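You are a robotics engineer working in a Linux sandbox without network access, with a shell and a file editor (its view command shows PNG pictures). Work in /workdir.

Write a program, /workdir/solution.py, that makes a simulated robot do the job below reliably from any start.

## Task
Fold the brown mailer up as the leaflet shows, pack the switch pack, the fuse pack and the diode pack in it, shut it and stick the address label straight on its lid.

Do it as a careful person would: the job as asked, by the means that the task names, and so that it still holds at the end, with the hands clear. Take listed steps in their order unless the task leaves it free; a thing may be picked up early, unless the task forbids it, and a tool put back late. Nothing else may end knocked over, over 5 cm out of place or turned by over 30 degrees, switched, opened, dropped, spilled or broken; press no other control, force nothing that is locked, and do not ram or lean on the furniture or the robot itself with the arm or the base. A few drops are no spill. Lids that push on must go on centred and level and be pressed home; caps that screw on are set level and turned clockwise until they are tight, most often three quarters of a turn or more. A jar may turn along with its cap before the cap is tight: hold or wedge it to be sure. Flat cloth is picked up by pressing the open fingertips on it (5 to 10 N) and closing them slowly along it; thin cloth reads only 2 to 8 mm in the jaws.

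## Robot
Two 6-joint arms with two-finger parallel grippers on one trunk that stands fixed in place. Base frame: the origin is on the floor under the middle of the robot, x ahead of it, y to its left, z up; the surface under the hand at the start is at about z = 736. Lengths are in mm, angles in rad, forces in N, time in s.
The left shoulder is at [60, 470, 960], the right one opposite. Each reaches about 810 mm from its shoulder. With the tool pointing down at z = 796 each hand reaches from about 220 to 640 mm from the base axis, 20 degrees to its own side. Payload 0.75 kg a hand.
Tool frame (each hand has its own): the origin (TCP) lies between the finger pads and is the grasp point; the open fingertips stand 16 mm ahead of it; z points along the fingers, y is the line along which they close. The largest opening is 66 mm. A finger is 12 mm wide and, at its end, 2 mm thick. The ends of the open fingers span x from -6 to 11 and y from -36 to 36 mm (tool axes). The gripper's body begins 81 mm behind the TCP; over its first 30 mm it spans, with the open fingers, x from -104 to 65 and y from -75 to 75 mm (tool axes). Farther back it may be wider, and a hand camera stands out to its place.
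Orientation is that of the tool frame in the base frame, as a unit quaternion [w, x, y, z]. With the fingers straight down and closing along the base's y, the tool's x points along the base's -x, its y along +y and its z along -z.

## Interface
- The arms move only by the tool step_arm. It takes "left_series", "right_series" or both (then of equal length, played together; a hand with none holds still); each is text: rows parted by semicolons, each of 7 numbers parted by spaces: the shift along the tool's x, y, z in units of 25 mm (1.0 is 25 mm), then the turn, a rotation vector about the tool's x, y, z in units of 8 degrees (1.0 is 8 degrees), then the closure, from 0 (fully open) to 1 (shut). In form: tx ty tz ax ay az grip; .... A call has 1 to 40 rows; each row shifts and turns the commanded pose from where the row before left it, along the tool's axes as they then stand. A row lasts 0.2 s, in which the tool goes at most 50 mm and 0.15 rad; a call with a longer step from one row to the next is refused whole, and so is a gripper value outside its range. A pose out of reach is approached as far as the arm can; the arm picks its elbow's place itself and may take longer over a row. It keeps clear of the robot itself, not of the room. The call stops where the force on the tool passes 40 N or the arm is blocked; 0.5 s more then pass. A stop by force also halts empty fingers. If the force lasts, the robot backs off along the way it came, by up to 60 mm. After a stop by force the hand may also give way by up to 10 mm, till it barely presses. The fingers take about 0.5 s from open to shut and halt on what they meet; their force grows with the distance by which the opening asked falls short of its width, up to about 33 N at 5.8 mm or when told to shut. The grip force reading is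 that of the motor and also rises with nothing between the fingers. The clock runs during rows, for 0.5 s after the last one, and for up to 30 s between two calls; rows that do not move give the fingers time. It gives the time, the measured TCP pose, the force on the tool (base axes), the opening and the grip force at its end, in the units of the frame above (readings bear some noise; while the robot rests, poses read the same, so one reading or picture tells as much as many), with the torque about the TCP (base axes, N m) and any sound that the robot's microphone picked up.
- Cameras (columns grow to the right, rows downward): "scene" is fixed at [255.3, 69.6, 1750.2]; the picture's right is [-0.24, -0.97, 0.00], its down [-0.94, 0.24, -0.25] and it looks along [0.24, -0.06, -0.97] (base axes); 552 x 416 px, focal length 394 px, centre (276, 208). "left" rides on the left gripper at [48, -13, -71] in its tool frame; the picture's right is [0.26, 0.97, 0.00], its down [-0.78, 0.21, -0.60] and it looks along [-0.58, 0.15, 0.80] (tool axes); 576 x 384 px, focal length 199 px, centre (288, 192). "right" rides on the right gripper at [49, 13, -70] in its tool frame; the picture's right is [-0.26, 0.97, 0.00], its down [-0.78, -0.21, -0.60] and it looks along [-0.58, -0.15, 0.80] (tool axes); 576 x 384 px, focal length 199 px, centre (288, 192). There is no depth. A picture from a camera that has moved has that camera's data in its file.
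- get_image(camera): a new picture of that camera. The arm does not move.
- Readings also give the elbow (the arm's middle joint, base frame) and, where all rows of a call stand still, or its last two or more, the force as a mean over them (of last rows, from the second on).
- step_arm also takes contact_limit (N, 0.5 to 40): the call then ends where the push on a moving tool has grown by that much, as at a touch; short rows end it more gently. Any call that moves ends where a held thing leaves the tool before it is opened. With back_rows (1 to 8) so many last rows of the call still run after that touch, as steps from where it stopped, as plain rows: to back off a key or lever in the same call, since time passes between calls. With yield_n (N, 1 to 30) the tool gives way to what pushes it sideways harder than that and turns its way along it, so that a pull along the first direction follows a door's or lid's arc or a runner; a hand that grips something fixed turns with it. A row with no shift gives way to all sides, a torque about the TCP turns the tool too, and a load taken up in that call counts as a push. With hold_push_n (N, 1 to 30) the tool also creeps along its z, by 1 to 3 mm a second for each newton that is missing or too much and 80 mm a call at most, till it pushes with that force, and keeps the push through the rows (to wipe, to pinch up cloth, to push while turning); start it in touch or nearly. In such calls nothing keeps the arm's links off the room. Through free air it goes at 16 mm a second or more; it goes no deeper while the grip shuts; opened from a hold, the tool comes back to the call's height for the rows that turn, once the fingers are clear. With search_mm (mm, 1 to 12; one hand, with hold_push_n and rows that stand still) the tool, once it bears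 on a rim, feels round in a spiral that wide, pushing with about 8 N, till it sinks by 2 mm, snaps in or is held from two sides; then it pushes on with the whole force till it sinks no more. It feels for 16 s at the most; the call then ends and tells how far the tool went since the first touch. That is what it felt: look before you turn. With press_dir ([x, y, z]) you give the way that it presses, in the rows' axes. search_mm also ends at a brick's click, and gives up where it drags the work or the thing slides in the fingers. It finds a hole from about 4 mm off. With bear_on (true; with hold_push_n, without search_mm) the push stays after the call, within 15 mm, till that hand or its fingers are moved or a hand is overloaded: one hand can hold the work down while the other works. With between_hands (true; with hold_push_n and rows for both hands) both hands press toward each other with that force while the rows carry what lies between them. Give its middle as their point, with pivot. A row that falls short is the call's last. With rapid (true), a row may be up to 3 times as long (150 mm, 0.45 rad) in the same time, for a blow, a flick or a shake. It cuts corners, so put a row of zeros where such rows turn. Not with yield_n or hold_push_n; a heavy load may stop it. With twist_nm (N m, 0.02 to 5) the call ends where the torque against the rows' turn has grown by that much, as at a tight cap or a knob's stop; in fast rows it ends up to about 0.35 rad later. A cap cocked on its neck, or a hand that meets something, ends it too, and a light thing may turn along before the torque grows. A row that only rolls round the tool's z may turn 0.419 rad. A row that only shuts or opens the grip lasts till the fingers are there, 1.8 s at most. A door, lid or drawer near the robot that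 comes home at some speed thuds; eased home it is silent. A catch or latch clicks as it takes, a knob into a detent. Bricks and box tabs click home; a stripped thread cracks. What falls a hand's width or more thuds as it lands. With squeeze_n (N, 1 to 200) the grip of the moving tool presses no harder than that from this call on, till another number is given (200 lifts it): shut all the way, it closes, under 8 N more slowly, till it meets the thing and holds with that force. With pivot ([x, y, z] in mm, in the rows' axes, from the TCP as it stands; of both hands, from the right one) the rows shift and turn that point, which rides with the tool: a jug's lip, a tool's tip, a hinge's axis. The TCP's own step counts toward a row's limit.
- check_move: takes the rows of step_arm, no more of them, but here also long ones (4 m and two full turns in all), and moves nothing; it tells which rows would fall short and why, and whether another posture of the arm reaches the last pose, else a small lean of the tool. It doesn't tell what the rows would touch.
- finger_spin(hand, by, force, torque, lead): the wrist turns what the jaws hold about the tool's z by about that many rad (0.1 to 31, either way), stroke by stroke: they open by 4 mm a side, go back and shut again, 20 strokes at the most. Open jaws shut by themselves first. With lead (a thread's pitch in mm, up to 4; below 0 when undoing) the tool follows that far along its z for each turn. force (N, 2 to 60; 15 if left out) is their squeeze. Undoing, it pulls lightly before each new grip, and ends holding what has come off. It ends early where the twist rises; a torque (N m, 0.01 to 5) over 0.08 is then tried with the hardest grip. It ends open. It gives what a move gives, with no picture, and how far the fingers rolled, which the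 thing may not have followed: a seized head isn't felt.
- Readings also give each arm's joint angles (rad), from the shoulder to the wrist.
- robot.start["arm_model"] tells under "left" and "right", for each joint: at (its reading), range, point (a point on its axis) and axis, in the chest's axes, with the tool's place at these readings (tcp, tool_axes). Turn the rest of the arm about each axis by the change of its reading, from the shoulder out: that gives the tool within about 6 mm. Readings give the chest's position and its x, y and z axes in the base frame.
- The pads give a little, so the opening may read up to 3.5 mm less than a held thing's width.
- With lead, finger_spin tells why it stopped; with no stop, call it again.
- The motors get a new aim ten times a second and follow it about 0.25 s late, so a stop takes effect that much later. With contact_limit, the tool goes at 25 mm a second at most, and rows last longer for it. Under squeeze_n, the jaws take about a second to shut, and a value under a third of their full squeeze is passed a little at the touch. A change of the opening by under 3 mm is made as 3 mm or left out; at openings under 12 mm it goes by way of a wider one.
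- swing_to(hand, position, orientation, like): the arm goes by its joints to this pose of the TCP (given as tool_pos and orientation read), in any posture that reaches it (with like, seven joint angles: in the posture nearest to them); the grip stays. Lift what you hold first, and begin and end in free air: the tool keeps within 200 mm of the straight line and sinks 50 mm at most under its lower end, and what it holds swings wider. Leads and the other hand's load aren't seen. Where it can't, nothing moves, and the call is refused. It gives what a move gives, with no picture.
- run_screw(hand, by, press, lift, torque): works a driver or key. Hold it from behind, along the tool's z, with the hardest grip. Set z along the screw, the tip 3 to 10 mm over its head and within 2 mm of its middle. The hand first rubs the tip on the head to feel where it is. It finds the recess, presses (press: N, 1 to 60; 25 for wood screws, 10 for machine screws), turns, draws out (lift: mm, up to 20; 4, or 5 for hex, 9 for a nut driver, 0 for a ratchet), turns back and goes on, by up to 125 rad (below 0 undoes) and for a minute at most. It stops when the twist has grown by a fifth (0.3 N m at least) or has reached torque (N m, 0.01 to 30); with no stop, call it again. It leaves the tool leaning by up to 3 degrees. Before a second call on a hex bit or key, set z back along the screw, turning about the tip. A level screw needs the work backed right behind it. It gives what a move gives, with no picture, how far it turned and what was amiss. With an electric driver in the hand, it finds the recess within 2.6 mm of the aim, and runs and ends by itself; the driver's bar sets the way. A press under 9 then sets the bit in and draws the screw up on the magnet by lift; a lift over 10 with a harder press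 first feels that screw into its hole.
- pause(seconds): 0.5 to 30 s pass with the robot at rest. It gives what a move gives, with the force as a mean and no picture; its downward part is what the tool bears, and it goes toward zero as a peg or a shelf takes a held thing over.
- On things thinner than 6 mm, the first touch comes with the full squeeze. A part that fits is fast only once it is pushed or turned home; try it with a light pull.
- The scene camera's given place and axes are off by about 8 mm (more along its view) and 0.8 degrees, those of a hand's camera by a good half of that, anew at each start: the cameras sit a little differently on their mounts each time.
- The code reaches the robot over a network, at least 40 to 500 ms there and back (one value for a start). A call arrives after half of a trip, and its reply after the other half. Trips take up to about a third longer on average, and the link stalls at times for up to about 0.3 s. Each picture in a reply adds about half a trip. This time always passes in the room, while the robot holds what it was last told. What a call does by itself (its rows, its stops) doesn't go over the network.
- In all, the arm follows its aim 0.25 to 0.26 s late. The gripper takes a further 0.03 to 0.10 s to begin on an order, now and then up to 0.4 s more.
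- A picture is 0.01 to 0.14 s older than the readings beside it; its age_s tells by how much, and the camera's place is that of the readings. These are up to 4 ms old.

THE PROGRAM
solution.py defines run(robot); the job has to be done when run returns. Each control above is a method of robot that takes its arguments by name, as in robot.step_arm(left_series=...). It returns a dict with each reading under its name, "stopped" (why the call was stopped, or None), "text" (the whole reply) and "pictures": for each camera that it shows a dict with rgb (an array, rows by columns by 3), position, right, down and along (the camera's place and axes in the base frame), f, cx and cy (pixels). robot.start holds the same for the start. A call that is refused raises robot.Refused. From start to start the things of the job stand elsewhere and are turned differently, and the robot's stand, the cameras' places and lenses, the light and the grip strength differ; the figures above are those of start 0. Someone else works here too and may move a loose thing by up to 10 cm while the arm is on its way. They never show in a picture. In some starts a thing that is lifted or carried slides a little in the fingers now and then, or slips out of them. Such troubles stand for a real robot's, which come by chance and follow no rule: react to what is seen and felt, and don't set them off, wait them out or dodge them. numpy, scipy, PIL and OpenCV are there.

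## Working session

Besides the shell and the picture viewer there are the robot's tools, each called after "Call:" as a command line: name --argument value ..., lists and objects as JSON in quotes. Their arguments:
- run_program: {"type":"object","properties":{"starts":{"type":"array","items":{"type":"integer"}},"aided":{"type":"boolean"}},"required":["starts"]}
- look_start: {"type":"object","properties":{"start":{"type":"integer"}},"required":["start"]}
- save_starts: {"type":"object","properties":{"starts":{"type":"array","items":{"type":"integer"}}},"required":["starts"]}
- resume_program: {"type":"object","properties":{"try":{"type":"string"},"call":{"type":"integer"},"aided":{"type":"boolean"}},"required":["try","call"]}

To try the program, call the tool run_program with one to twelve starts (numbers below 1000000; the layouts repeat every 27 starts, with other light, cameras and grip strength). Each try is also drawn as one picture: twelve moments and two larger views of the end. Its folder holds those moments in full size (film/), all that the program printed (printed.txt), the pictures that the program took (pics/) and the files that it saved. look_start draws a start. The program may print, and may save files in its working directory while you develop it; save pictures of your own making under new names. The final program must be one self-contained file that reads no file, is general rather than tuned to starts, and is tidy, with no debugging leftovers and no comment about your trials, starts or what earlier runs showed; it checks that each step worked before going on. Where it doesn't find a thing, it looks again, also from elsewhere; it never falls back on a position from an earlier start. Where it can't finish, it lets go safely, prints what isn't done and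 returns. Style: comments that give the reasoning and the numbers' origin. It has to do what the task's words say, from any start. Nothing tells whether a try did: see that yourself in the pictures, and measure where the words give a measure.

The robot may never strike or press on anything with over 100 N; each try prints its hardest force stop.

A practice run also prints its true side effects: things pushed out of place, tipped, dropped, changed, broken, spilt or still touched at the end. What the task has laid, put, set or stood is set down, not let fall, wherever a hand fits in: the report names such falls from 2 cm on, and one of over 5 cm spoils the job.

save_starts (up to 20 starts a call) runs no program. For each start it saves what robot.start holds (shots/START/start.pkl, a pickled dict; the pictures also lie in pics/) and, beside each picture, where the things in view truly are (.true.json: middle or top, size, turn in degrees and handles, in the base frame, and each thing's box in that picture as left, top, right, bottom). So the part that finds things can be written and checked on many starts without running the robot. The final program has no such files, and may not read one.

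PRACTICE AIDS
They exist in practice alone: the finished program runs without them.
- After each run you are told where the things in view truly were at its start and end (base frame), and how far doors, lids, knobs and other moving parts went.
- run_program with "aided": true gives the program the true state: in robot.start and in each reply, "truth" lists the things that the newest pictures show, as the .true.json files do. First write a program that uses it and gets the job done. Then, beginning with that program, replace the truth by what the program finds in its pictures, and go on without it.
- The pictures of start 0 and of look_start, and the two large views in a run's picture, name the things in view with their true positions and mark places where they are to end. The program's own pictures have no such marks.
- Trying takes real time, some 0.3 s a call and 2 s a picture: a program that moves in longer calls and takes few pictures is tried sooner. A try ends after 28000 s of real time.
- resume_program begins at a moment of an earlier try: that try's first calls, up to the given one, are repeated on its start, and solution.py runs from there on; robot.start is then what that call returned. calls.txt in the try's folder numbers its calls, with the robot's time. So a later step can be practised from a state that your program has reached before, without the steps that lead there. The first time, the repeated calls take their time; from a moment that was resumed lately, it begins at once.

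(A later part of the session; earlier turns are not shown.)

```bash
cd /workdir && cat > dev/x_lock.py <<'E'
def main(robot):
    b=begin(robot,Handler); rig=b.rig
    parts=b.engage(lock_side(b.shape,'right')); w,h=parts; arm=w.arm
    def st(t): A=SPY.angles(); log(t,'Ro%.1f Rt%.1f Ri%.1f F%.0f B%.0f'%tuple(A[n] for n in ('right outer wall','right wall top','right inner wall','front wall','back wall')),tname('right wall top') in SPY.fresh,tipm(b,arm),fm(b,arm),arm.reading('gripper_width'),arm.reading('grip_force'))
    b.take_hold(h); b.take_hold(w); keys=b.keys(w)
    rig.move(b.path(w,keys[3:-3])); st('squeezed'); save(b,'')
    rig.view(h.arm); rig.view(arm)
    for f in (8,16,24,32):
        rig.move(Path(arm).wait(0.6,push=-f*Z)); st(f)
    rig.view(h.arm)
    rig.move(Path(arm).wait(0.6,push=-24*Z))
    for s in (20,14,8):
        rig.move(Path(arm).wait(1.2),squeeze_n=s); st('sq%d'%s)
    rig.move(Path(arm).wait(0.6,push=-10*Z,gap=16),squeeze_n=200); st('open')
    rig.move(Path(arm).wait(0.6,push=0*Z,gap=30)); st('open')
E
./go.sh x_lock 066_start8/state_375 2>&1 | tail -1 | cut -c1-200
```

```text
385 703s call:1808 < view:590 < _aided_view:1856 < main:1916 < run:1877 AttributeError("type object 'R' has no attribute 'get_image'")
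```

Call:
resume_program --try "066_start8" --call 375 --aided true

```text
start 8: the program crashed; ended at 724 s after 27 calls; force stops 0; side effects: wp box front is still touched; wp box right inner is still touched; wp box right dust is still touched; picture: runs/067_start8/film.png
truly, at the start (base frame, mm): brown mailer middle [460.0, -242.0, 746.0], turned 3.0 degrees; switch pack middle [305.0, 65.0, 753.0], turned 39.0 degrees; brown mailer inside top [460.0, -238.0, 748.0], turned 3.0 degrees; fuse pack middle [399.0, 77.0, 753.0], turned 27.0 degrees; diode pack middle [413.0, 158.0, 753.0], turned 112.0 degrees; address label middle [541.0, 6.0, 820.0], turned -60.0 degrees; brown mailer left outer wall middle [346.0, -249.0, 746.0], turned to -0.0 degrees (shut 90.0, open 0.0); brown mailer left wall top middle [311.0, -251.0, 746.0], turned to -0.0 degrees (shut 90.0, open 0.0); brown mailer left back ear middle [353.0, -167.0, 746.0], turned to 0.0 degrees (shut 90.0, open 0.0); brown mailer tuck flap middle [446.0, -1.0, 746.0], turned to -0.0 degrees (shut 90.0, open 0.0); brown mailer left inner wall middle [277.0, -253.0, 746.0], turned to -0.0 degrees (shut 90.0, open 0.0); brown mailer left front ear middle [363.0, -330.0, 746.0], turned to -0.0 degrees (shut 90.0, open 0.0); brown mailer back wall middle [456.0, -159.0, 746.0], turned to -0.0 degrees (shut 90.0, open 0.0); brown mailer left lid wing middle [356.0, -84.0, 746.0], turned to 0.0 degrees (shut 90.0, open 0.0); brown mailer front wall middle [465.0, -325.0, 746.0], turned to 0.0 degrees (shut 90.0, open 0.0); brown mailer lid middle [451.0, -78.0, 746.0], turned to -0.0 degrees (shut 90.0, open 0.0)
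truly, at the end (base frame, mm): brown mailer middle [424.0, -205.0, 747.0], turned -77.0 degrees; switch pack middle [305.0, 65.0, 753.0], turned 39.0 degrees; brown mailer inside top [428.0, -204.0, 748.0], turned -77.0 degrees; fuse pack middle [399.0, 77.0, 753.0], turned 27.0 degrees; diode pack middle [413.0, 158.0, 753.0], turned 112.0 degrees; address label middle [541.0, 6.0, 820.0], turned -60.0 degrees; brown mailer right front ear middle [407.0, -291.0, 780.0], turned to 89.5 degrees (shut 90.0, open 0.0); brown mailer right outer wall middle [442.0, -286.0, 778.0], turned to 90.0 degrees (shut 90.0, open 0.0); brown mailer right inner wall middle [440.0, -275.0, 784.0], turned to 117.2 degrees (shut 90.0, open 0.0); brown mailer right wall top middle [442.0, -283.0, 812.0], turned to 51.3 degrees (shut 90.0, open 0.0); brown mailer left front ear middle [345.0, -118.0, 776.0], turned to 1.1 degrees (shut 90.0, open 0.0); brown mailer front wall middle [367.0, -218.0, 777.0], turned to 78.6 degrees (shut 90.0, open 0.0); brown mailer right back ear middle [476.0, -275.0, 781.0], turned to 89.5 degrees (shut 90.0, open 0.0); brown mailer left outer wall middle [398.0, -93.0, 747.0], turned to 0.5 degrees (shut 90.0, open 0.0); brown mailer back wall middle [480.0, -192.0, 778.0], turned to 78.5 degrees (shut 90.0, open 0.0); brown mailer right lid wing middle [503.0, -282.0, 859.0], turned to 19.3 degrees (shut 90.0, open 0.0)
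truly, parts that move: brown mailer left outer wall turns from 90 (shut) to 0 (open) degrees: -0 at the start, -0 to 0.6 on the way, 0.5 at the end; brown mailer left wall top turns from 90 (shut) to 0 (open) degrees: -0 at the start, -0 to 0.1 on the way, 0.1 at the end; brown mailer left back ear turns from 90 (shut) to 0 (open) degrees: 0 at the start, -1.2 to 0 on the way, -1.2 at the end; brown mailer tuck flap turns from 90 (shut) to 0 (open) degrees: -0 at the start, -0 to -0 on the way, -0 at the end; brown mailer left inner wall turns from 90 (shut) to 0 (open) degrees: -0 at the start, -0 to -0 on the way, -0 at the end; brown mailer left front ear turns from 90 (shut) to 0 (open) degrees: -0 at the start, -0 to 1.1 on the way, 1.1 at the end; brown mailer back wall turns from 90 (shut) to 0 (open) degrees: -0 at the start, -0 to 78.5 on the way, 78.5 at the end; brown mailer left lid wing turns from 90 (shut) to 0 (open) degrees: 0 at the start, 0 to 0.1 on the way, 0.1 at the end
test
```

```bash
cd /workdir && ./l.sh; ls runs/067_start8/pics | tail -8
```

```text
== 067_start8
379 684s look M[424,-203,746]/-76/0 F78 B75 lid8 RBe85 RFe88 Ro47 Rt29 Ri20 Rw21
379 684s engage R@[195,-25,0] az-10 el0 r90 f0 L@[-45,-94,2] az-128 el0 r90 f0
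389 706s squeezed Ro90.4 Rt57.8 Ri121.5 F78 B76 True [ 80.5 -20.1  30.4] [ 1.  1. 20.] 8.3 20.9
392 708s 8 Ro90.4 Rt57.6 Ri121.6 F78 B76 True [ 80.4 -20.1  30.4] [-0.  6. 23.] 8.3 21.0
393 710s 16 Ro90.4 Rt57.8 Ri121.5 F78 B77 True [ 80.5 -20.1  30.4] [-1.  9. 23.] 8.3 20.7
394 711s 24 Ro90.4 Rt58.2 Ri121.2 F78 B77 True [ 80.6 -20.1  30.3] [-0.  6. 29.] 8.1 20.5
395 713s 32 Ro90.4 Rt58.5 Ri121.0 F78 B77 True [ 80.6 -20.3  29.9] [-1. 12. 36.] 8.1 20.2
398 717s sq20 Ro90.4 Rt58.7 Ri120.8 F78 B78 True [ 80.6 -20.6  29.9] [ 0.  7. 27.] 8.1 20.5
399 719s sq14 Ro90.4 Rt59.0 Ri120.5 F79 B78 True [ 80.7 -20.7  29.9] [-1.  7. 27.] 8.1 21.3
400 721s sq8 Ro90.4 Rt59.4 Ri120.2 F79 B78 True [ 80.7 -20.7  29.8] [-0.  8. 26.] 8.3 20.8
401 722s open Ro90.4 Rt54.5 Ri120.2 F79 B78 True [ 80.9 -33.2  13.9] [-1.  0.  1.] 16.2 0.4
402 724s open Ro90.0 Rt51.3 Ri117.2 F79 B78 True [ 81.4 -33.1  14.3] [ 2. -9. -1.] 29.9 0.6
states 389
431_left.json
431_left.png
442_left.json
442_left.png
443_right.json
443_right.png
448_left.json
448_left.png
```

```bash
cd /workdir && python3 dev/sheet.py 2 1.1 runs/067_start8/pics/442_left.png runs/067_start8/pics/443_right.png
```

```text
(no output)
```

View /workdir/v/s.png

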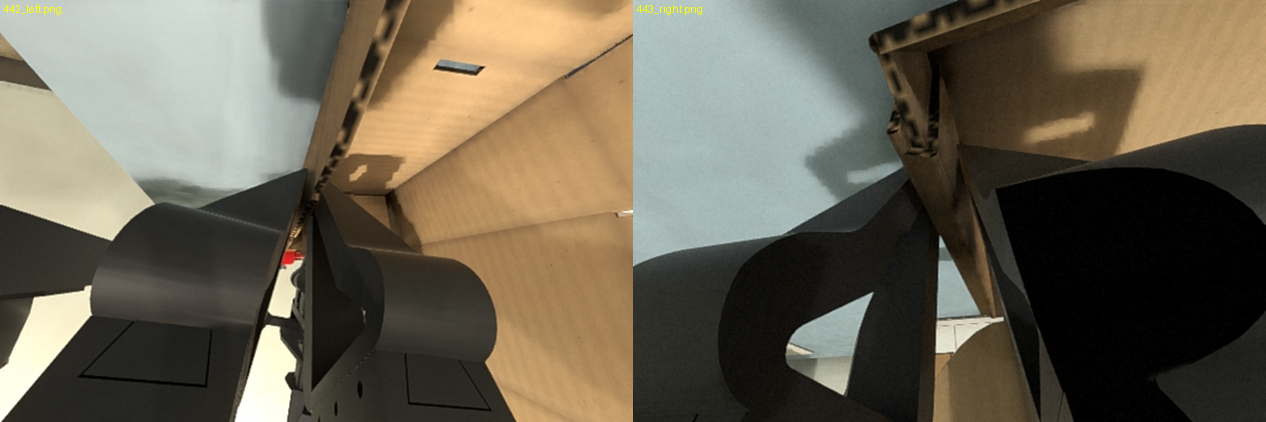

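```bash
cd /workdir && cat > /tmp/e.py <<'E'
import sys; sys.path.insert(0,'/workdir/dev')
from ed import sub
s=open('/workdir/src/55_strokes.py').read()
a=s.index('def doubling('); b=s.index('def sweeping(')
s=s[:a]+'''def doubling(shape, name, base, spots, skews, goals, dwell):
    """Fold a flap over until it lies on the base panel, from the side of the fold: one finger pushes it round,
    the other comes to lie behind the base, and the hand shuts on the two.  Each goal gives the hinges' angles
    and how much nearer to the fold than its spot the finger bears by then."""
    sandwich = [name, PANELS[name].parent, base] + [n for n in NAMES if n.endswith('ear')]

    def keys_for(shape, ways):
        shapes, nearer = [shape], [0.0]
        for angles, by in goals:
            leg = on_the_way(shapes[-1], [angles], 22)[1:]
            shapes, nearer = shapes + leg, nearer + [*np.linspace(nearer[-1], by, len(leg) + 1)[1:]]
        frame = shapes[-1].frame[base]
        axes, across = frame @ ways.axes, frame[:3, 2]
        back = axes[:, :3, 2] - FINGER_TAPER * across
        arc = []
        for bent, by in zip(shapes, nearer):
            here = ways._replace(spot=ways.spot - by * PANELS[name].outward)
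            height = apply(inverse(frame) @ bent.frame[name], here.spot[0])[2]
            left = shapes[-1].slope(name) - bent.slope(name)
            gap = min(height + 2 + max(left - 75, 0), OPEN)
            arc.append(Key(under_edge(bent, name, here, axes, back, gap), gap, bent, sandwich, speed=25 if left < 100 else 60))
        near = arc[0]._replace(tool=shift(-9 * across) @ arc[0].tool)
        off = arc[-1]._replace(tool=arc[-1].tool @ shift(-4 * Z), gap=40.0, wait=0.4)
        return [backed_off(near), near, *arc[1:], arc[-1]._replace(gap=0.0, wait=dwell), off,
                backed_off(off, 25, 0)._replace(gap=OPEN, speed=50), backed_off(off, 70, 0)._replace(gap=OPEN)]

    return Stroke(shape, astride(name, spots, skews, finger=1), keys_for, fingers=BOTH)


'''+s[b:]
open('/workdir/src/55_strokes.py','w').write(s)
sub('70','''goals = side_angles(side, 90, 32, 36), side_angles(side, 90, 90, 90)''','''goals = [(side_angles(side, 90, top, inner), nearer) for top, inner, nearer in ((45, 30, 0), (70, 28, 26), (102, 28, 26), (85, 55, 4), (90, 90, 0))]''')
E
python3 /tmp/e.py; cat > dev/x_lock.py <<'E'
def main(robot):
    b=begin(robot,Handler); rig=b.rig
    parts=b.engage(lock_side(b.shape,'right')); w,h=parts; arm=w.arm
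    def st(t): A=SPY.angles(); log(t,'| %.0f %.0f %.0f F%.0f B%.0f'%tuple(A[n] for n in ('right outer wall','right wall top','right inner wall','front wall','back wall')),int(tname('right wall top') in SPY.fresh),tipm(b,arm,w.stroke.ways.finger[w.way],arm.reading('gripper_width')),fm(b,arm),arm.reading('gripper_width'),arm.reading('grip_force'))
    b.take_hold(h); b.take_hold(w); keys=b.keys(w)
    for k in keys[3:]:
        rig.move(b.path(w,[k])); st('%.0f %.0f %.0f'%tuple(k.shape.angles[n] for n in side_angles('right',0,0,0)))
    b.lift_off(h.arm,gap=30); b.look(arm); save(b,'')
E
./go.sh x_lock 066_start8/state_375 2>&1 | tail -1 | cut -c1-200
```

```text
400 720s 90 90 90 | 47 29 20 F78 B75 1 [ 47.9 -37.8  95.6] [1. 3. 4.] 66.1 0.0
```

Call:
resume_program --try "066_start8" --call 375 --aided true

```text
start 8: the program crashed; ended at 716 s after 27 calls; force stops 1, the hardest at 40 N; side effects: wp box front is still touched; wp box right inner is still touched; picture: runs/068_start8/film.png
truly, at the start (base frame, mm): brown mailer middle [460.0, -242.0, 746.0], turned 3.0 degrees; switch pack middle [305.0, 65.0, 753.0], turned 39.0 degrees; brown mailer inside top [460.0, -238.0, 748.0], turned 3.0 degrees; fuse pack middle [399.0, 77.0, 753.0], turned 27.0 degrees; diode pack middle [413.0, 158.0, 753.0], turned 112.0 degrees; address label middle [541.0, 6.0, 820.0], turned -60.0 degrees; brown mailer left outer wall middle [346.0, -249.0, 746.0], turned to -0.0 degrees (shut 90.0, open 0.0); brown mailer left wall top middle [311.0, -251.0, 746.0], turned to -0.0 degrees (shut 90.0, open 0.0); brown mailer left back ear middle [353.0, -167.0, 746.0], turned to 0.0 degrees (shut 90.0, open 0.0); brown mailer tuck flap middle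 [446.0, -1.0, 746.0], turned to -0.0 degrees (shut 90.0, open 0.0); brown mailer left inner wall middle [277.0, -253.0, 746.0], turned to -0.0 degrees (shut 90.0, open 0.0); brown mailer left front ear middle [363.0, -330.0, 746.0], turned to -0.0 degrees (shut 90.0, open 0.0); brown mailer back wall middle [456.0, -159.0, 746.0], turned to -0.0 degrees (shut 90.0, open 0.0); brown mailer left lid wing middle [356.0, -84.0, 746.0], turned to 0.0 degrees (shut 90.0, open 0.0); brown mailer front wall middle [465.0, -325.0, 746.0], turned to 0.0 degrees (shut 90.0, open 0.0); brown mailer lid middle [451.0, -78.0, 746.0], turned to -0.0 degrees (shut 90.0, open 0.0)
truly, at the end (base frame, mm): brown mailer middle [428.0, -201.0, 746.0], turned -75.0 degrees; switch pack middle [305.0, 65.0, 753.0], turned 39.0 degrees; brown mailer inside top [432.0, -200.0, 748.0], turned -75.0 degrees; fuse pack middle [399.0, 77.0, 753.0], turned 27.0 degrees; diode pack middle [413.0, 158.0, 753.0], turned 112.0 degrees; address label middle [541.0, 6.0, 820.0], turned -60.0 degrees; brown mailer right inner wall middle [445.0, -266.0, 811.0], turned to 40.9 degrees (shut 90.0, open 0.0); brown mailer right wall top middle [454.0, -298.0, 809.0], turned to 66.7 degrees (shut 90.0, open 0.0); brown mailer right front ear middle [414.0, -289.0, 780.0], turned to 88.2 degrees (shut 90.0, open 0.0); brown mailer left front ear middle [346.0, -117.0, 776.0], turned to 1.1 degrees (shut 90.0, open 0.0); brown mailer front wall middle [372.0, -216.0, 777.0], turned to 78.0 degrees (shut 90.0, open 0.0); brown mailer right outer wall middle [452.0, -291.0, 777.0], turned to 71.9 degrees (shut 90.0, open 0.0); brown mailer right back ear middle [484.0, -270.0, 781.0], turned to 88.8 degrees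 (shut 90.0, open 0.0); brown mailer right lid wing middle [514.0, -275.0, 858.0], turned to 21.4 degrees (shut 90.0, open 0.0); brown mailer left outer wall middle [398.0, -90.0, 747.0], turned to 0.4 degrees (shut 90.0, open 0.0); brown mailer back wall middle [485.0, -186.0, 777.0], turned to 75.9 degrees (shut 90.0, open 0.0)
truly, parts that move: brown mailer left outer wall turns from 90 (shut) to 0 (open) degrees: -0 at the start, -0 to 0.5 on the way, 0.4 at the end; brown mailer left wall top turns from 90 (shut) to 0 (open) degrees: -0 at the start, -0 to 0.1 on the way, 0.1 at the end; brown mailer left back ear turns from 90 (shut) to 0 (open) degrees: 0 at the start, -1.2 to 0 on the way, -1.2 at the end; brown mailer tuck flap turns from 90 (shut) to 0 (open) degrees: -0 at the start, -0 to -0 on the way, -0 at the end; brown mailer left inner wall turns from 90 (shut) to 0 (open) degrees: -0 at the start, -0 to -0 on the way, -0 at the end; brown mailer left front ear turns from 90 (shut) to 0 (open) degrees: -0 at the start, -0 to 1.1 on the way, 1.1 at the end; brown mailer back wall turns from 90 (shut) to 0 (open) degrees: -0 at the start, -0 to 75.9 on the way, 75.9 at the end; brown mailer left lid wing turns from 90 (shut) to 0 (open) degrees: 0 at the start, 0 to 0.1 on the way, 0.1 at the end
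test
```

```bash
cd /workdir && ./l.sh
```

```text
== 068_start8
379 684s look M[424,-203,746]/-76/0 F78 B75 lid8 RBe85 RFe88 Ro47 Rt29 Ri20 Rw21
379 684s engage R@[195,-25,0] az-10 el0 r90 f0 L@[-45,-94,2] az-128 el0 r90 f0
392 704s 69 37 25 | 70 38 24 F78 B76 1 [ 79.8 -21.4 100.6] [  3. -11.  -1.] 63.9 0.2
393 705s 79 41 27 | 82 41 26 F78 B76 1 [ 57.8 -21.1  93.9] [ 3. -9.  3.] 63.9 0.1
394 706s 90 45 30 | 90 47 30 F78 B76 1 [ 39.5 -20.9  82. ] [  5. -10.   3.] 63.9 0.1
395 708s 90 58 29 | 82 59 38 F78 B76 1 [ 46.8 -19.5  73.1] [-2.  2.  7.] 56.2 0.2
396 709s 90 70 28 | 71 65 44 F78 B76 1 [ 59.3 -19.6  69.4] [-1. -2.  9.] 33.1 0.4
397 710s 90 86 28 | 71 63 46 F78 B76 1 [ 58.8 -19.   69. ] [ 1. -6. 19.] 25.4 0.6
398 712s 90 102 28 | 72 66 42 F78 B76 1 [ 59.3 -16.7  68.9] [-2. -6. 30.] 23.0 1.9
399 713s 90 96 37 | 72 66 42 F78 B76 1 [ 54.7 -14.6  69.2] [  2. -10.  32.] 27.5 0.1
400 714s STOP stopped in row 3 (right hand): the force on the tool passed its limit at 40 N (the readings are from after the stop); the commanded pose is now the me
402 716s move:556 < main:1922 < run:1883 Setback('a move was cut short (stopped in row 3 (right hand): the force on the tool passed )')
states
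```

```bash
cd /workdir && cat > /tmp/e.py <<'E'
import sys; sys.path.insert(0,'/workdir/dev')
from ed import sub
sub('55','shapes, nearer = [shape], [0.0]','shapes, nearer = [shape], [goals[0][1]]')
sub('55','gap = min(height + 2 + max(left - 75, 0), OPEN)','gap = min(height + 2 + 0.45 * left, OPEN)')
sub('70','((45, 30, 0), (70, 28, 26), (102, 28, 26), (85, 55, 4), (90, 90, 0))','((45, 25, 26), (102, 28, 26), (85, 60, 6), (90, 90, 0))')
E
python3 /tmp/e.py; ./go.sh x_lock 066_start8/state_375 2>&1 | tail -1 | cut -c1-200
```

```text
398 717s 90 90 90 | 47 29 20 F78 B75 1 [ 47.9 -37.8  95.6] [1. 3. 4.] 66.1 0.0
```

Call:
resume_program --try "066_start8" --call 375 --aided true

```text
start 8: the program crashed; ended at 714 s after 24 calls; force stops 0; side effects: wp box front is still touched; wp box right side is still touched; wp box right inner is still touched; picture: runs/069_start8/film.png
truly, at the start (base frame, mm): brown mailer middle [460.0, -242.0, 746.0], turned 3.0 degrees; switch pack middle [305.0, 65.0, 753.0], turned 39.0 degrees; brown mailer inside top [460.0, -238.0, 748.0], turned 3.0 degrees; fuse pack middle [399.0, 77.0, 753.0], turned 27.0 degrees; diode pack middle [413.0, 158.0, 753.0], turned 112.0 degrees; address label middle [541.0, 6.0, 820.0], turned -60.0 degrees; brown mailer left outer wall middle [346.0, -249.0, 746.0], turned to -0.0 degrees (shut 90.0, open 0.0); brown mailer left wall top middle [311.0, -251.0, 746.0], turned to -0.0 degrees (shut 90.0, open 0.0); brown mailer left back ear middle [353.0, -167.0, 746.0], turned to 0.0 degrees (shut 90.0, open 0.0); brown mailer tuck flap middle [446.0, -1.0, 746.0], turned to -0.0 degrees (shut 90.0, open 0.0); brown mailer left inner wall middle [277.0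, -253.0, 746.0], turned to -0.0 degrees (shut 90.0, open 0.0); brown mailer left front ear middle [363.0, -330.0, 746.0], turned to -0.0 degrees (shut 90.0, open 0.0); brown mailer back wall middle [456.0, -159.0, 746.0], turned to -0.0 degrees (shut 90.0, open 0.0); brown mailer left lid wing middle [356.0, -84.0, 746.0], turned to 0.0 degrees (shut 90.0, open 0.0); brown mailer front wall middle [465.0, -325.0, 746.0], turned to 0.0 degrees (shut 90.0, open 0.0); brown mailer lid middle [451.0, -78.0, 746.0], turned to -0.0 degrees (shut 90.0, open 0.0)
truly, at the end (base frame, mm): brown mailer middle [425.0, -202.0, 746.0], turned -76.0 degrees; switch pack middle [305.0, 65.0, 753.0], turned 39.0 degrees; brown mailer inside top [429.0, -201.0, 748.0], turned -76.0 degrees; fuse pack middle [399.0, 77.0, 753.0], turned 27.0 degrees; diode pack middle [413.0, 158.0, 753.0], turned 112.0 degrees; address label middle [541.0, 6.0, 820.0], turned -60.0 degrees; brown mailer right front ear middle [410.0, -288.0, 780.0], turned to 89.4 degrees (shut 90.0, open 0.0); brown mailer right inner wall middle [443.0, -274.0, 783.0], turned to 115.5 degrees (shut 90.0, open 0.0); brown mailer right outer wall middle [445.0, -283.0, 778.0], turned to 89.9 degrees (shut 90.0, open 0.0); brown mailer right wall top middle [444.0, -280.0, 811.0], turned to 57.6 degrees (shut 90.0, open 0.0); brown mailer front wall middle [369.0, -216.0, 777.0], turned to 78.1 degrees (shut 90.0, open 0.0); brown mailer left front ear middle [345.0, -116.0, 776.0], turned to 1.1 degrees (shut 90.0, open 0.0); brown mailer right back ear middle [480.0, -271.0, 781.0], turned to 89.8 degrees (shut 90.0, open 0.0); brown mailer left outer wall middle [397.0, -90.0, 747.0], turned to 0.5 degrees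 (shut 90.0, open 0.0); brown mailer right lid wing middle [508.0, -278.0, 858.0], turned to 21.4 degrees (shut 90.0, open 0.0); brown mailer back wall middle [482.0, -188.0, 777.0], turned to 76.8 degrees (shut 90.0, open 0.0)
truly, parts that move: brown mailer left outer wall turns from 90 (shut) to 0 (open) degrees: -0 at the start, -0 to 0.5 on the way, 0.5 at the end; brown mailer left wall top turns from 90 (shut) to 0 (open) degrees: -0 at the start, -0 to 0.1 on the way, 0.1 at the end; brown mailer left back ear turns from 90 (shut) to 0 (open) degrees: 0 at the start, 0 to 0 on the way, 0 at the end; brown mailer tuck flap turns from 90 (shut) to 0 (open) degrees: -0 at the start, -0 to -0 on the way, -0 at the end; brown mailer left inner wall turns from 90 (shut) to 0 (open) degrees: -0 at the start, -0 to -0 on the way, -0 at the end; brown mailer left front ear turns from 90 (shut) to 0 (open) degrees: -0 at the start, -0 to 1.1 on the way, 1.1 at the end; brown mailer back wall turns from 90 (shut) to 0 (open) degrees: -0 at the start, -0 to 76.8 on the way, 76.8 at the end; brown mailer left lid wing turns from 90 (shut) to 0 (open) degrees: 0 at the start, 0 to 0.1 on the way, 0.1 at the end
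test
```

```bash
cd /workdir && ./l.sh
```

```text
== 069_start8
379 684s look M[424,-203,746]/-76/0 F78 B75 lid8 RBe85 RFe88 Ro47 Rt29 Ri20 Rw21
379 684s engage R@[195,-25,0] az-10 el0 r90 f0 L@[-45,-94,2] az-128 el0 r90 f0
388 699s 76 40 23 | 80 36 22 F78 B75 1 [ 84.6 -22.6  80. ] [  3. -11.   1.] 60.5 0.2
389 700s 90 45 25 | 92 44 25 F77 B75 1 [ 65.  -21.8  76.9] [  5. -11.   2.] 65.7 0.0
390 702s 90 64 26 | 93 55 31 F77 B75 1 [ 61.4 -20.9  72.2] [2. 2. 7.] 65.7 0.2
391 703s 90 83 27 | 91 64 47 F78 B75 1 [ 60.9 -20.   64.9] [ 1.  1. 10.] 56.9 0.0
392 704s 90 102 28 | 90 69 59 F78 B76 1 [ 60.7 -19.2  59. ] [-0.  3. 10.] 45.4 0.0
393 706s 90 96 39 | 89 67 69 F78 B76 1 [ 57.1 -21.7  50.6] [ 1. -2.  6.] 48.4 1.0
394 707s 90 91 49 | 88 67 72 F78 B76 1 [ 53.7 -21.8  44.9] [-1.  1.  6.] 48.4 0.2
395 708s 90 85 60 | 88 66 76 F78 B76 1 [ 51.5 -21.4  38.9] [-0.  4.  7.] 48.4 0.3
396 710s 90 88 75 | 89 63 94 F78 B76 1 [ 58.5 -22.2  30.2] [-2.  4.  7.] 31.5 0.7
397 712s STOP stopped in row 3 (right hand): the held thing left the tool; the commanded pose is now the measured one
399 714s move:556 < main:1922 < run:1883 Setback('a move was cut short (stopped in row 3 (right hand): the held thing left the tool;)')
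states
```

```bash
cd /workdir && cat > /tmp/e.py <<'E'
import sys; sys.path.insert(0,'/workdir/dev')
from ed import sub
s=open('/workdir/src/35_arms.py').read()
a=s.index("        series = {path.arm.name + '_series'"); b=s.index('    def pause(')
s=s[:a]+'''        # The last row is given twice, so that the arm is at rest when it is read.
        count, rows = max(len(path.rows) for path in paths) + 1, {path.arm: path.rows for path in paths}
        self.play([[(arm.command(rows[arm][:k + 1][-1]) if arm in rows else arm.sent, arm.gap) for arm in self.arms]
                   for k in range(count)], options)

    def play(self, commands, options):
        """Send commands, each a pose and an opening for either arm, as rows that are short enough."""
        while commands:
            series, sources = ([], []), []
            while commands and len(sources) < CALL_ROWS:
                sources.append(commands)
                steps = np.array([twist_of(inverse(arm.sent) @ pose) for arm, (pose, _) in zip(self.arms, commands[0])])
                parts = int(max(norm(steps[:, :3]).max() / ROW_TURN, norm(steps[:, 3:]).max() / ROW_SHIFT)) + 1
                for arm, step, (_, gap), rows in zip(self.arms, steps / parts, commands[0], series):
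                    numbers = (*step[3:] / 25, *np.degrees(step[:3]) / 8, np.clip(1 - gap / OPEN, 0, 1))
                    rows.append(' '.join(f'{number:.6f}' for number in numbers))
                    arm.sent = arm.sent @ nudge(step)
                commands = commands[1:] if parts == 1 else commands
            reply = self.robot.step_arm(left_series=';'.join(series[0]), right_series=';'.join(series[1]), **options)
            self.take(reply)
            if reply['stopped'] or 'out of reach' in reply['text']:
                self.resynchronise()
                # Card that brushes both fingers counts as a thing held and lost; the move can go on from there.
                brushed = re.search(r'row (\\d+).*held thing left', reply['stopped'] or '')
                if not brushed:
                    for arm in self.arms:
                        arm.restart()
                    raise Setback(f"a move was cut short ({str(reply['stopped'] or 'out of reach')[:60]})")
                commands = sources[:int(brushed[1])][-1]

    def resynchronise(self):
        """Rows are relative, so the commanded pose has to be known.  A swing to where the tool is sets it."""
        for arm in self.arms:
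            arm.sent = arm.reported()
            try:
                self.take(self.robot.swing_to(
                    hand=arm.name, position=arm.sent[:3, 3].tolist(), like=arm.reading('joint angles').tolist(),
                    orientation=np.roll(Rotation.from_matrix(arm.sent[:3, :3]).as_quat(), 1).tolist()))
            except self.robot.Refused:
                pass

'''+s[b:]
s=s.replace('''        self.sent, self.q = self.reported(), self.joints()
        self.sense, self.trim, self.push = np.zeros(6), np.zeros(6), NO_PUSH''','''        self.q, self.sense, self.trim, self.push = self.joints(), np.zeros(6), np.zeros(6), NO_PUSH
        self.gap = float(np.clip(self.reading('gripper_width'), 0, OPEN))''')
s=s.replace("        self.gap = min(self.reading('gripper_width'), OPEN)\n","        self.sent = self.reported()\n")
open('/workdir/src/35_arms.py','w').write(s)
sub('00','import itertools\n','import itertools\nimport re\n')
sub('55','dwell=0.0, lead=6.0, rubbing=(), back_to=0.0):','dwell=0.0, lead=6.0, rubbing=(), back_to=0.0, slide=NO_PUSH):')
sub('55','''Push a panel's underside, without sliding on it, until the hinges have the goal's
    angles; dwell;''','''Push a panel's underside, sliding on it by so much, until the hinges have the goal's
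    angles; dwell;''')
sub('55','''        def key(share, off=0.0):''','''        def key(share, off=0.0, slid=1.0):''')
sub('55','point = apply(frame, ways.spot - off * Z)','point = apply(frame, ways.spot + slid * slide - off * Z)')
sub('55','''key(0, lead), key(back_to, lead)
        arc = [key(share) for''','''key(0, lead, 0), key(back_to, lead)
        arc = [key(share, 0, min(1.5 * share, 1)) for''')
sub('55','also_clear_of=(), push=NO_PUSH):\n    """Take a flap','also_clear_of=(), push=NO_PUSH, least=38):\n    """Take a flap')
sub('55','lack = max(38 - shape.slope(name), 0)','lack = max(least - shape.slope(name), 0)')
sub('70',"spots_on('lid', (15, 35, 60), (-58, 58))","spots_on('lid', 58, (-58, -20, 20, 58))")
sub('70',"back_to=(78 - now) / (depth - now))","back_to=(84 - now) / (depth - now), slide=-46 * Y)")
sub('70',"follows=(0, 0.25, 0.5))","follows=(0.2, 0.35, 0.5, 0.65))")
sub('70',"push=-8 * Z)","push=-8 * Z, least=91)")
sub('70','[(120, 66, 0), (120, 73, 0)]','[(120, 66, 0)]')
sub('70','ALL_ROUND, (25, 36, 50, 65), ALL_ROUND[::3], follows=(0.25, 0.5, 0.75))','ALL_ROUND, (25, 31, 38, 50, 65), ALL_ROUND[::3], follows=(0.15, 0.3, 0.5, 0.75))')
E
python3 /tmp/e.py; sed -i "s/crease_back_wall(s,150),0,{'back wall':85}/crease_back_wall(s,160),0,{'back wall':92}/" dev/x_back.py; cat dev/why.py; ./go.sh x_back 063_start8/state_134 063_start0/state_236 048_start2/state_52 048_start3/state_52 >/dev/null;  cut -c1-150 /tmp/mock/063_start8_state_134/log.txt | head -20
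```

```text
import sys; sys.path.insert(0,'/workdir'); import lib; from lib import *
import collections
def why(make,pick=0,limit=14):
    got=[]; old=lib.Stroke
    lib.Stroke=lambda shape,ways,keys_for,also=(),fingers=(1,):got.append((shape,ways,keys_for,fingers))
    make(); lib.Stroke=old; shape,ways,kf,fingers=got[pick]; worst=[(9,)]*len(ways.cost)
    for k,key in enumerate(kf(shape,ways)):
        hand=hand_balls(key.gap); balls=moved_balls(key.tool,hand); tips=fingertip(np.outer(fingers,ways.finger),key.gap)
        wanted=np.clip(0.15*norm(hand[:,:3]-tips[:,:,None]).min(0),0,12)
        for n in [n for n in NAMES if n not in key.touching]+['table']:
            g=(balls[...,2] if n=='table' else key.shape.distance(balls[...,:3],[n]))-hand[:,3]; r=(g+1)/(wanted+1)
            worst=[min(w,(r[i].min(),k,n,int(r[i].argmin()),g[i,r[i].argmin()])) for i,w in enumerate(worst)]
    for i in sorted(range(len(worst)),key=lambda i:-worst[i][0])[:limit]:
        w=worst[i]; print(ways.spot[i].round(),'head',round(heading(-ways.axes[i,:3,2])),'f',ways.finger[i],ways.follow[i],'room %.2f key %d %s ball %d gap %.0f'%w)
134 302s step 2 [32, 274]
135 307s engage R@[58,172,0] az90 el15 r180 f0.2 L@[138,15,3] az-60 el54 r90 f0
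145 343s step 3 [2, 35]
150 368s tow R@[28,-94,2] az-78 el0 r270 f0(420.0,-180.0)/-80.0
151 379s engage R@[120,66,0] az15 el38 r270 f0.15 L@[-28,-94,2] az-128 el0 r90 f0
161 402s step 4 [8, 35]
162 410s engage R@[120,-66,0] az-45 el38 r45 f0.3 L@[-28,-94,2] az-128 el0 r90 f0
172 433s step 5 [105, 14]
177 460s tow R@[-55,-94,2] az-78 el0 r270 f0(340.0,-100.0)/110.0
178 466s engage L@[215,-15,1] az-12 el0 r90 f66 R@[-20,0,3] az-90 el68 r270 f0
188 488s step 6 [16, 36]
189 495s engage L@[197,-25,0] az-15 el0 r270 f70 R@[-28,-94,2] az-140 el0 r90 f0
199 518s step 7 [8, 32]
200 525s engage L@[195,0,0] az-20 el0 r270 f0 R@[-45,-94,2] az-115 el0 r270 f0
210 549s step 8 [2, 29]
211 557s engage R@[-120,66,0] az150 el38 r90 f0.3 L@[45,-94,2] az-78 el0 r270 f0
221 580s step 9 [9, 29]
222 586s engage R@[-120,-66,0] az-135 el50 r315 f0.3 L@[45,-94,2] az-78 el0 r270 f0
232 610s step 10 [106, 13]
237 626s tow R@[55,-94,2] az-102 el0 r270 f0(340.0,-80.0)/150.0
```

```bash
cd /workdir && python3 build.py && cat > /tmp/a.py <<'E'
import sys; sys.path.insert(0,'/workdir/dev'); from why import *
import lib
s=Mailer(angles={'front wall':85,'back wall':90})
def show(st):
    w=st.ways; o=np.argsort(w.cost)[:10]; r=[]
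    for i in o:
        a=w.axes[i]; z=-a[:3,2]; az=heading(z); el=np.degrees(np.arcsin(z[2])); ro=-yaw_of(inverse(leaning(az,el,0))@a)%360
        r.append('%d/%d/%d/%d/%.2f:%.1f'%(round(az),round(el),round(ro),w.finger[i],w.follow[i],w.cost[i]))
    print(len(w.cost),*r)
for end,sy in (('back',1),('front',-1)):
  for y in (66,74):
    for gap in (0,30,45):
        name=f'right {end} ear'
        ways = all_ways([(120,sy*y,0)], ALL_ROUND, (25, 31, 38, 50, 65), ALL_ROUND[::3], (1,-1) if gap else (1,), follows=(0.15, 0.3, 0.5))
        print(end,y,gap,end=' '); show(sweeping(s,name,ways,{name:152},gap,back_to=0.45,rubbing=(name,) if gap else ()))
E
python3 /tmp/a.py
```

```text
back 66 0 2 30/38/270/1/0.30:0.8 15/38/270/1/0.15:1.0
back 66 30 4 0/31/270/1/0.15:0.9 15/38/90/-1/0.30:1.3 30/31/270/1/0.30:1.4 15/31/270/1/0.15:1.4
back 66 45 4 0/25/270/1/0.15:0.9 15/25/270/1/0.15:1.0 30/25/270/1/0.30:1.0 0/31/90/-1/0.15:1.3
back 74 0 5 15/31/270/1/0.15:1.1 30/31/270/1/0.30:1.1 60/31/270/1/0.50:1.1 45/38/180/1/0.50:1.3 15/31/315/1/0.30:1.4
back 74 30 15 0/25/270/1/0.15:0.8 15/25/270/1/0.15:0.8 30/25/270/1/0.30:0.8 0/31/90/-1/0.15:0.9 0/50/315/-1/0.30:1.0 60/25/270/1/0.50:1.1 15/31/90/-1/0.30:1.1 15/38/315/1/0.30:1.1 0/50/90/1/0.15:1.2 15/50/315/-1/0.50:1.2
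back 74 45 9 0/25/270/1/0.15:1.0 0/38/315/1/0.15:1.1 15/38/315/1/0.30:1.1 0/38/315/1/0.30:1.2 -15/38/315/1/0.15:1.2 0/25/90/-1/0.15:1.2 30/38/315/1/0.50:1.2 30/25/315/1/0.30:1.3 45/31/315/1/0.50:1.4
front 66 0 6 -45/38/45/1/0.30:0.9 -75/38/45/1/0.50:1.1 -15/38/315/1/0.15:1.1 -60/38/225/1/0.50:1.3 -60/38/315/1/0.50:1.4 -15/38/270/1/0.15:1.4
front 66 30 9 -45/31/270/1/0.30:0.3 -75/31/270/1/0.50:0.5 -45/38/270/1/0.30:0.7 -75/38/270/1/0.50:0.9 -75/31/45/-1/0.50:1.2 -75/38/45/-1/0.50:1.2 -60/31/90/-1/0.30:1.2 -90/31/90/-1/0.50:1.3 -45/65/270/-1/0.30:1.4
front 66 45 36 -45/31/270/1/0.30:0.3 -75/31/270/1/0.50:0.5 -45/25/270/1/0.30:0.6 -75/25/270/1/0.50:0.6 -45/38/270/1/0.30:0.7 -75/38/270/1/0.50:0.9 -30/38/180/-1/0.30:1.0 -30/50/360/1/0.30:1.0 -15/38/180/-1/0.15:1.0 -15/50/360/1/0.15:1.0
front 74 0 10 -45/31/45/1/0.30:0.6 -30/38/315/1/0.30:0.9 -60/38/315/1/0.50:0.9 -45/38/45/1/0.30:0.9 -15/31/270/1/0.15:0.9 -30/31/90/1/0.15:1.0 -75/38/45/1/0.50:1.1 -15/38/315/1/0.15:1.1 -60/38/225/1/0.50:1.2 -15/31/315/1/0.15:1.2
front 74 30 21 -45/31/270/1/0.30:0.3 -75/25/270/1/0.50:0.4 -45/25/270/1/0.30:0.4 -75/31/270/1/0.50:0.5 -30/65/270/-1/0.15:0.5 -45/65/270/-1/0.30:0.7 -75/65/270/-1/0.50:0.7 -45/38/270/1/0.30:0.7 -30/25/90/-1/0.15:0.9 -75/38/270/1/0.50:0.9
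front 74 45 89 -45/25/270/1/0.30:0.2 -75/25/270/1/0.50:0.2 -45/31/270/1/0.30:0.3 -75/31/270/1/0.50:0.5 -30/65/270/-1/0.15:0.6 -45/65/270/-1/0.30:0.6 -15/65/45/1/0.15:0.7 -15/65/225/-1/0.15:0.7 -75/65/270/-1/0.50:0.7 -45/38/270/1/0.30:0.7
```

```bash
cd /workdir && cat > /tmp/a.py <<'E'
import sys; sys.path.insert(0,'/workdir'); from lib import *
s=Mailer(angles={'front wall':85,'back wall':90,'right front ear':85})
name='right back ear'
for gap in (0,36):
 for ang in (0,50,100,152):
    w=all_ways([(120,68,0)],ALL_ROUND,(25,32,40,50,60,70,80),ALL_ROUND[::2],(1,-1) if gap else (1,))
    b=s.bent({name:ang}); fr=b.frame[name]; tool=touching(w.axes,w.finger,gap,apply(fr,w.spot),fr[:3,2])
    hand=hand_balls(gap); balls=moved_balls(tool,hand); tips=fingertip(w.finger,gap); wanted=np.clip(0.15*norm(hand[:,:3]-tips[:,None]),0,12)
    g=np.minimum(b.distance(balls[...,:3],[n for n in NAMES if n!=name]),balls[...,2])-hand[:,3]
    own=(b.distance(balls[...,:3],[name])-hand[:,3]).min(1)
    r=((g+1)/(wanted+1)).min(1)*(own>-1.5); o=np.argsort(-r)[:12]; out=[]
    for i in o:
        a=w.axes[i]; z=-a[:3,2]; az=heading(z); el=np.degrees(np.arcsin(z[2])); ro=-yaw_of(inverse(leaning(az,el,0))@a)%360
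        out.append('%d/%d/%d/%d:%.1f'%(round(az),round(el),round(ro),w.finger[i],r[i]))
    print(gap,ang,(r>0.9).sum(),*out)
E
python3 /tmp/a.py
```

```text
0 0 116 45/40/150/1:2.3 30/40/150/1:2.3 60/40/210/1:2.2 45/40/210/1:2.2 75/40/210/1:2.2 30/40/210/1:2.2 90/40/210/1:2.2 75/40/150/1:2.2 60/40/150/1:2.2 105/40/210/1:2.1 30/40/240/1:2.1 60/40/300/1:2.0
0 50 57 -30/50/30/1:2.4 -15/40/120/1:2.1 0/40/210/1:2.0 -30/40/120/1:2.0 -15/40/210/1:2.0 0/40/120/1:2.0 -15/40/300/1:1.9 -30/40/240/1:1.9 15/40/210/1:1.9 0/40/300/1:1.9 -15/50/30/1:1.8 45/40/300/1:1.7
0 100 4 -15/40/90/1:1.4 0/40/90/1:1.2 -15/50/90/1:1.0 0/40/180/1:1.0 0/50/90/1:0.8 -15/40/330/1:0.7 -15/32/210/1:0.7 15/40/270/1:0.7 -30/40/90/1:0.7 -15/40/180/1:0.7 -30/50/90/1:0.7 15/32/210/1:0.6
0 152 1 -105/60/0/1:1.0 -135/50/30/1:0.8 -90/60/0/1:0.8 -105/60/30/1:0.7 -90/60/30/1:0.6 -90/60/330/1:0.6 -60/60/300/1:0.6 -75/60/330/1:0.6 -90/60/240/1:0.5 -120/50/360/1:0.5 -90/60/300/1:0.5 -90/60/60/1:0.5
36 0 105 30/32/150/-1:2.2 15/32/150/-1:2.1 45/32/150/-1:2.0 0/32/150/-1:2.0 60/40/150/-1:2.0 45/40/150/-1:1.9 75/40/150/-1:1.8 60/40/180/1:1.8 105/40/180/-1:1.8 90/40/180/-1:1.7 90/32/120/-1:1.7 75/40/180/1:1.7
36 50 59 -15/60/360/1:1.9 -15/32/120/-1:1.8 -45/40/120/-1:1.8 0/32/120/-1:1.7 -30/32/120/-1:1.7 -15/50/180/-1:1.7 0/50/180/-1:1.6 0/50/0/1:1.6 -15/50/360/1:1.6 15/50/0/1:1.6 0/60/0/1:1.6 -15/40/120/-1:1.6
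36 100 4 -15/32/270/1:1.4 0/32/270/1:1.1 -30/40/90/-1:1.1 -15/32/90/-1:1.0 0/40/90/-1:0.9 0/32/90/-1:0.9 -15/40/270/1:0.8 15/32/270/1:0.7 -15/40/90/-1:0.7 -30/70/330/1:0.7 -30/32/120/-1:0.7 -45/32/120/-1:0.7
36 152 0 -90/60/0/1:0.9 -75/60/330/1:0.6 -105/60/30/-1:0.6 -90/70/30/1:0.6 -105/60/0/1:0.6 -75/60/0/-1:0.6 -90/60/330/1:0.6 -90/60/30/-1:0.6 -90/50/0/1:0.5 -105/50/0/1:0.5 -75/50/0/-1:0.5 -30/50/330/1:0.4
```

```bash
cd /workdir && cat > dev/ways.py <<'E'
import sys; sys.path.insert(0,'/workdir/dev'); from why import *
def show(st,n=8):
    w=st.ways; o=np.argsort(w.cost)[:n]; r=[]
    for i in o:
        a=w.axes[i]; z=-a[:3,2]; az=heading(z); el=np.degrees(np.arcsin(np.clip(z[2],-1,1))); ro=-yaw_of(inverse(leaning(az,el,0))@a)%360
        r.append('%d/%d/%d/%d/%.2g:%.1f'%(round(az),round(el),round(ro),w.finger[i],w.follow[i],w.cost[i]))
    print(len(w.cost),*r)
E
cat > /tmp/a.py <<'E'
import sys; sys.path.insert(0,'/workdir/dev'); from ways import *
s=Mailer(angles={'front wall':90,'back wall':90})
for end,sy,other in (('back',1,'front'),('front',-1,'back')):
  for x,y in ((120,70),(114,70)):
    for gap in (0,36):
        name=f'right {end} ear'
        ways = all_ways([(x,sy*y,0)], sy*np.arange(0,81,10), (27,32,37,42,48), ALL_ROUND[::2], (1,-1) if gap else (1,), follows=(0.15, 0.25,0.35, 0.5))
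        print(end,x,y,gap,end=' '); show(sweeping(s,name,ways,{name:145},gap,back_to=0.45,rubbing=(f'right {other} ear',)),6)
E
python3 /tmp/a.py
```

```text
back 120 70 0 67 40/37/270/1/0.5:0.4 30/37/270/1/0.35:0.5 30/37/60/1/0.5:0.6 40/37/300/1/0.5:0.6 10/37/60/1/0.35:0.7 20/37/270/1/0.15:0.8
back 120 70 36 12 40/32/300/1/0.5:0.8 20/32/300/1/0.35:0.9 10/32/300/1/0.25:1.1 50/27/300/1/0.5:1.1 20/37/300/1/0.35:1.2 30/27/120/-1/0.5:1.3
back 114 70 0 61 20/37/60/1/0.5:0.6 30/37/300/1/0.5:0.8 10/37/60/1/0.35:0.8 40/37/300/1/0.5:0.9 20/37/270/1/0.25:0.9 30/32/210/1/0.5:0.9
back 114 70 36 18 50/27/120/-1/0.35:0.9 70/27/120/-1/0.5:0.9 40/27/120/-1/0.5:1.0 40/27/300/1/0.5:1.0 20/32/300/1/0.35:1.1 20/27/300/1/0.35:1.1
front 120 70 0 98 -70/37/60/1/0.5:0.2 -70/42/60/1/0.5:0.3 -70/48/60/1/0.5:0.4 -40/37/60/1/0.25:0.4 -60/37/240/1/0.5:0.4 -50/37/60/1/0.35:0.4
front 120 70 36 30 -40/27/60/-1/0.25:0.8 -70/27/240/1/0.5:0.8 -70/32/240/1/0.5:0.8 -70/37/240/1/0.5:0.8 -80/32/60/-1/0.5:0.9 -80/27/60/-1/0.5:0.9
front 114 70 0 144 -70/37/60/1/0.5:0.2 -70/42/60/1/0.5:0.3 -70/48/60/1/0.5:0.4 -40/37/60/1/0.25:0.4 -60/37/240/1/0.5:0.4 -50/37/60/1/0.35:0.4
front 114 70 36 49 -50/32/60/-1/0.35:0.6 -40/32/60/-1/0.25:0.6 -40/37/60/-1/0.25:0.7 -40/42/60/-1/0.25:0.7 -70/37/60/-1/0.5:0.7 -50/27/60/-1/0.35:0.8
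```

```bash
cd /workdir && cat > /tmp/e.py <<'E'
import sys; sys.path.insert(0,'/workdir/dev')
from ed import sub
s=open('/workdir/src/70_folding.py').read()
a=s.index('def fold_ear('); b=s.index('def side_angles(')
s=s[:a]+'''def fold_ear(shape, side, end):
    """The finger pushes low down, where it hardly bends the wall.  It may brush the other ear."""
    name, sx, sy = f'{side} {end} ear', SIDES[side], ENDS[end]
    ways = all_ways([(117 * sx, 70 * sy, 0)], sy * (90 - sx * np.arange(10, 81, 10)), (32, 37, 42, 48), ALL_ROUND[::2],
                    follows=(0.15, 0.25, 0.35, 0.5))
    others = [f'{side} {other} ear' for other in ENDS if other != end]
    return Task([sweeping(shape, name, ways, {name: 146}, dwell=5, rubbing=others, back_to=0.45), holding_front(shape, side)])


'''+s[b:]
open('/workdir/src/70_folding.py','w').write(s)
sub('20',"SIDES = {'right': 1, 'left': -1}\n","SIDES, ENDS = {'right': 1, 'left': -1}, {'back': 1, 'front': -1}\n")
sub('20',"for end, sy in (('back', 1), ('front', -1)):","for end, sy in ENDS.items():")
sub('70','((45, 25, 26), (102, 28, 26), (85, 60, 6), (90, 90, 0))','((45, 25, 26), (92, 38, 26), (85, 60, 6), (90, 90, 0))')
E
python3 /tmp/e.py; N=1 ./go.sh x_back 063_start8/state_134
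```

```text
244 646s SETBACK 11 there is no place on the table where the arms can do this
```

Call:
resume_program --try "063_start8" --call 134 --aided true

```text
start 8: the program crashed; ended at 697 s after 218 calls; force stops 1, the hardest at 50 N; side effects: none; picture: runs/070_start8/film.png
truly, at the start (base frame, mm): brown mailer middle [460.0, -242.0, 746.0], turned 3.0 degrees; switch pack middle [305.0, 65.0, 753.0], turned 39.0 degrees; brown mailer inside top [460.0, -238.0, 748.0], turned 3.0 degrees; fuse pack middle [399.0, 77.0, 753.0], turned 27.0 degrees; diode pack middle [413.0, 158.0, 753.0], turned 112.0 degrees; address label middle [541.0, 6.0, 820.0], turned -60.0 degrees; brown mailer left outer wall middle [346.0, -249.0, 746.0], turned to -0.0 degrees (shut 90.0, open 0.0); brown mailer left wall top middle [311.0, -251.0, 746.0], turned to -0.0 degrees (shut 90.0, open 0.0); brown mailer left back ear middle [353.0, -167.0, 746.0], turned to 0.0 degrees (shut 90.0, open 0.0); brown mailer tuck flap middle [446.0, -1.0, 746.0], turned to -0.0 degrees (shut 90.0, open 0.0); brown mailer left inner wall middle [277.0, -253.0, 746.0], turned to -0.0 degrees (shut 90.0, open 0.0); brown mailer left front ear middle [363.0, -330.0, 746.0], turned to -0.0 degrees (shut 90.0, open 0.0); brown mailer back wall middle [456.0, -159.0, 746.0], turned to -0.0 degrees (shut 90.0, open 0.0); brown mailer left lid wing middle [356.0, -84.0, 746.0], turned to 0.0 degrees (shut 90.0, open 0.0); brown mailer front wall middle [465.0, -325.0, 746.0], turned to 0.0 degrees (shut 90.0, open 0.0); brown mailer lid middle [451.0, -78.0, 746.0], turned to -0.0 degrees (shut 90.0, open 0.0)
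truly, at the end (base frame, mm): brown mailer middle [358.0, -73.0, 746.0], turned 111.0 degrees; switch pack middle [383.0, 111.0, 753.0], turned 31.0 degrees; brown mailer inside top [355.0, -75.0, 748.0], turned 111.0 degrees; fuse pack middle [399.0, 77.0, 753.0], turned 27.0 degrees; diode pack middle [413.0, 158.0, 753.0], turned 113.0 degrees; address label middle [541.0, 6.0, 820.0], turned -60.0 degrees; brown mailer left lid wing middle [309.0, -194.0, 853.0], turned to -1.2 degrees (shut 90.0, open 0.0); thumb screw middle [493.0, -678.0, 803.0], turned -89.0 degrees; brown mailer left inner wall middle [424.0, -245.0, 746.0], turned to -0.2 degrees (shut 90.0, open 0.0); brown mailer left back ear middle [332.0, -192.0, 773.0], turned to -15.7 degrees (shut 90.0, open 0.0); brown mailer tuck flap middle [252.0, -114.0, 927.0], turned to -0.0 degrees (shut 90.0, open 0.0); brown mailer left wall top middle [412.0, -213.0, 747.0], turned to -0.1 degrees (shut 90.0, open 0.0); brown mailer lid middle [276.0, -105.0, 853.0], turned to -0.5 degrees (shut 90.0, open 0.0); brown mailer left outer wall middle [399.0, -181.0, 746.0], turned to 0.1 degrees (shut 90.0, open 0.0); case cover middle [510.0, -779.0, 804.0], turned -89.0 degrees; grip clip middle [556.0, -742.0, 788.0], turned -89.0 degrees
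truly, parts that move: brown mailer left outer wall turns from 90 (shut) to 0 (open) degrees: -0 at the start, -0 to 4.2 on the way, 0.1 at the end; brown mailer left wall top turns from 90 (shut) to 0 (open) degrees: -0 at the start, -0.2 to -0 on the way, -0.1 at the end; brown mailer left back ear turns from 90 (shut) to 0 (open) degrees: 0 at the start, -16.3 to 1.1 on the way, -15.7 at the end; brown mailer tuck flap turns from 90 (shut) to 0 (open) degrees: -0 at the start, -0 to -0 on the way, -0 at the end; brown mailer left inner wall turns from 90 (shut) to 0 (open) degrees: -0 at the start, -0.3 to -0 on the way, -0.2 at the end; brown mailer left front ear turns from 90 (shut) to 0 (open) degrees: -0 at the start, -0.8 to 1.6 on the way, 1.3 at the end; brown mailer back wall turns from 90 (shut) to 0 (open) degrees: -0 at the start, -0 to 149.2 on the way, 70.1 at the end; brown mailer left lid wing turns from 90 (shut) to 0 (open) degrees: 0 at the start, -1.2 to 0.2 on the way, -1.2 at the end
test
```

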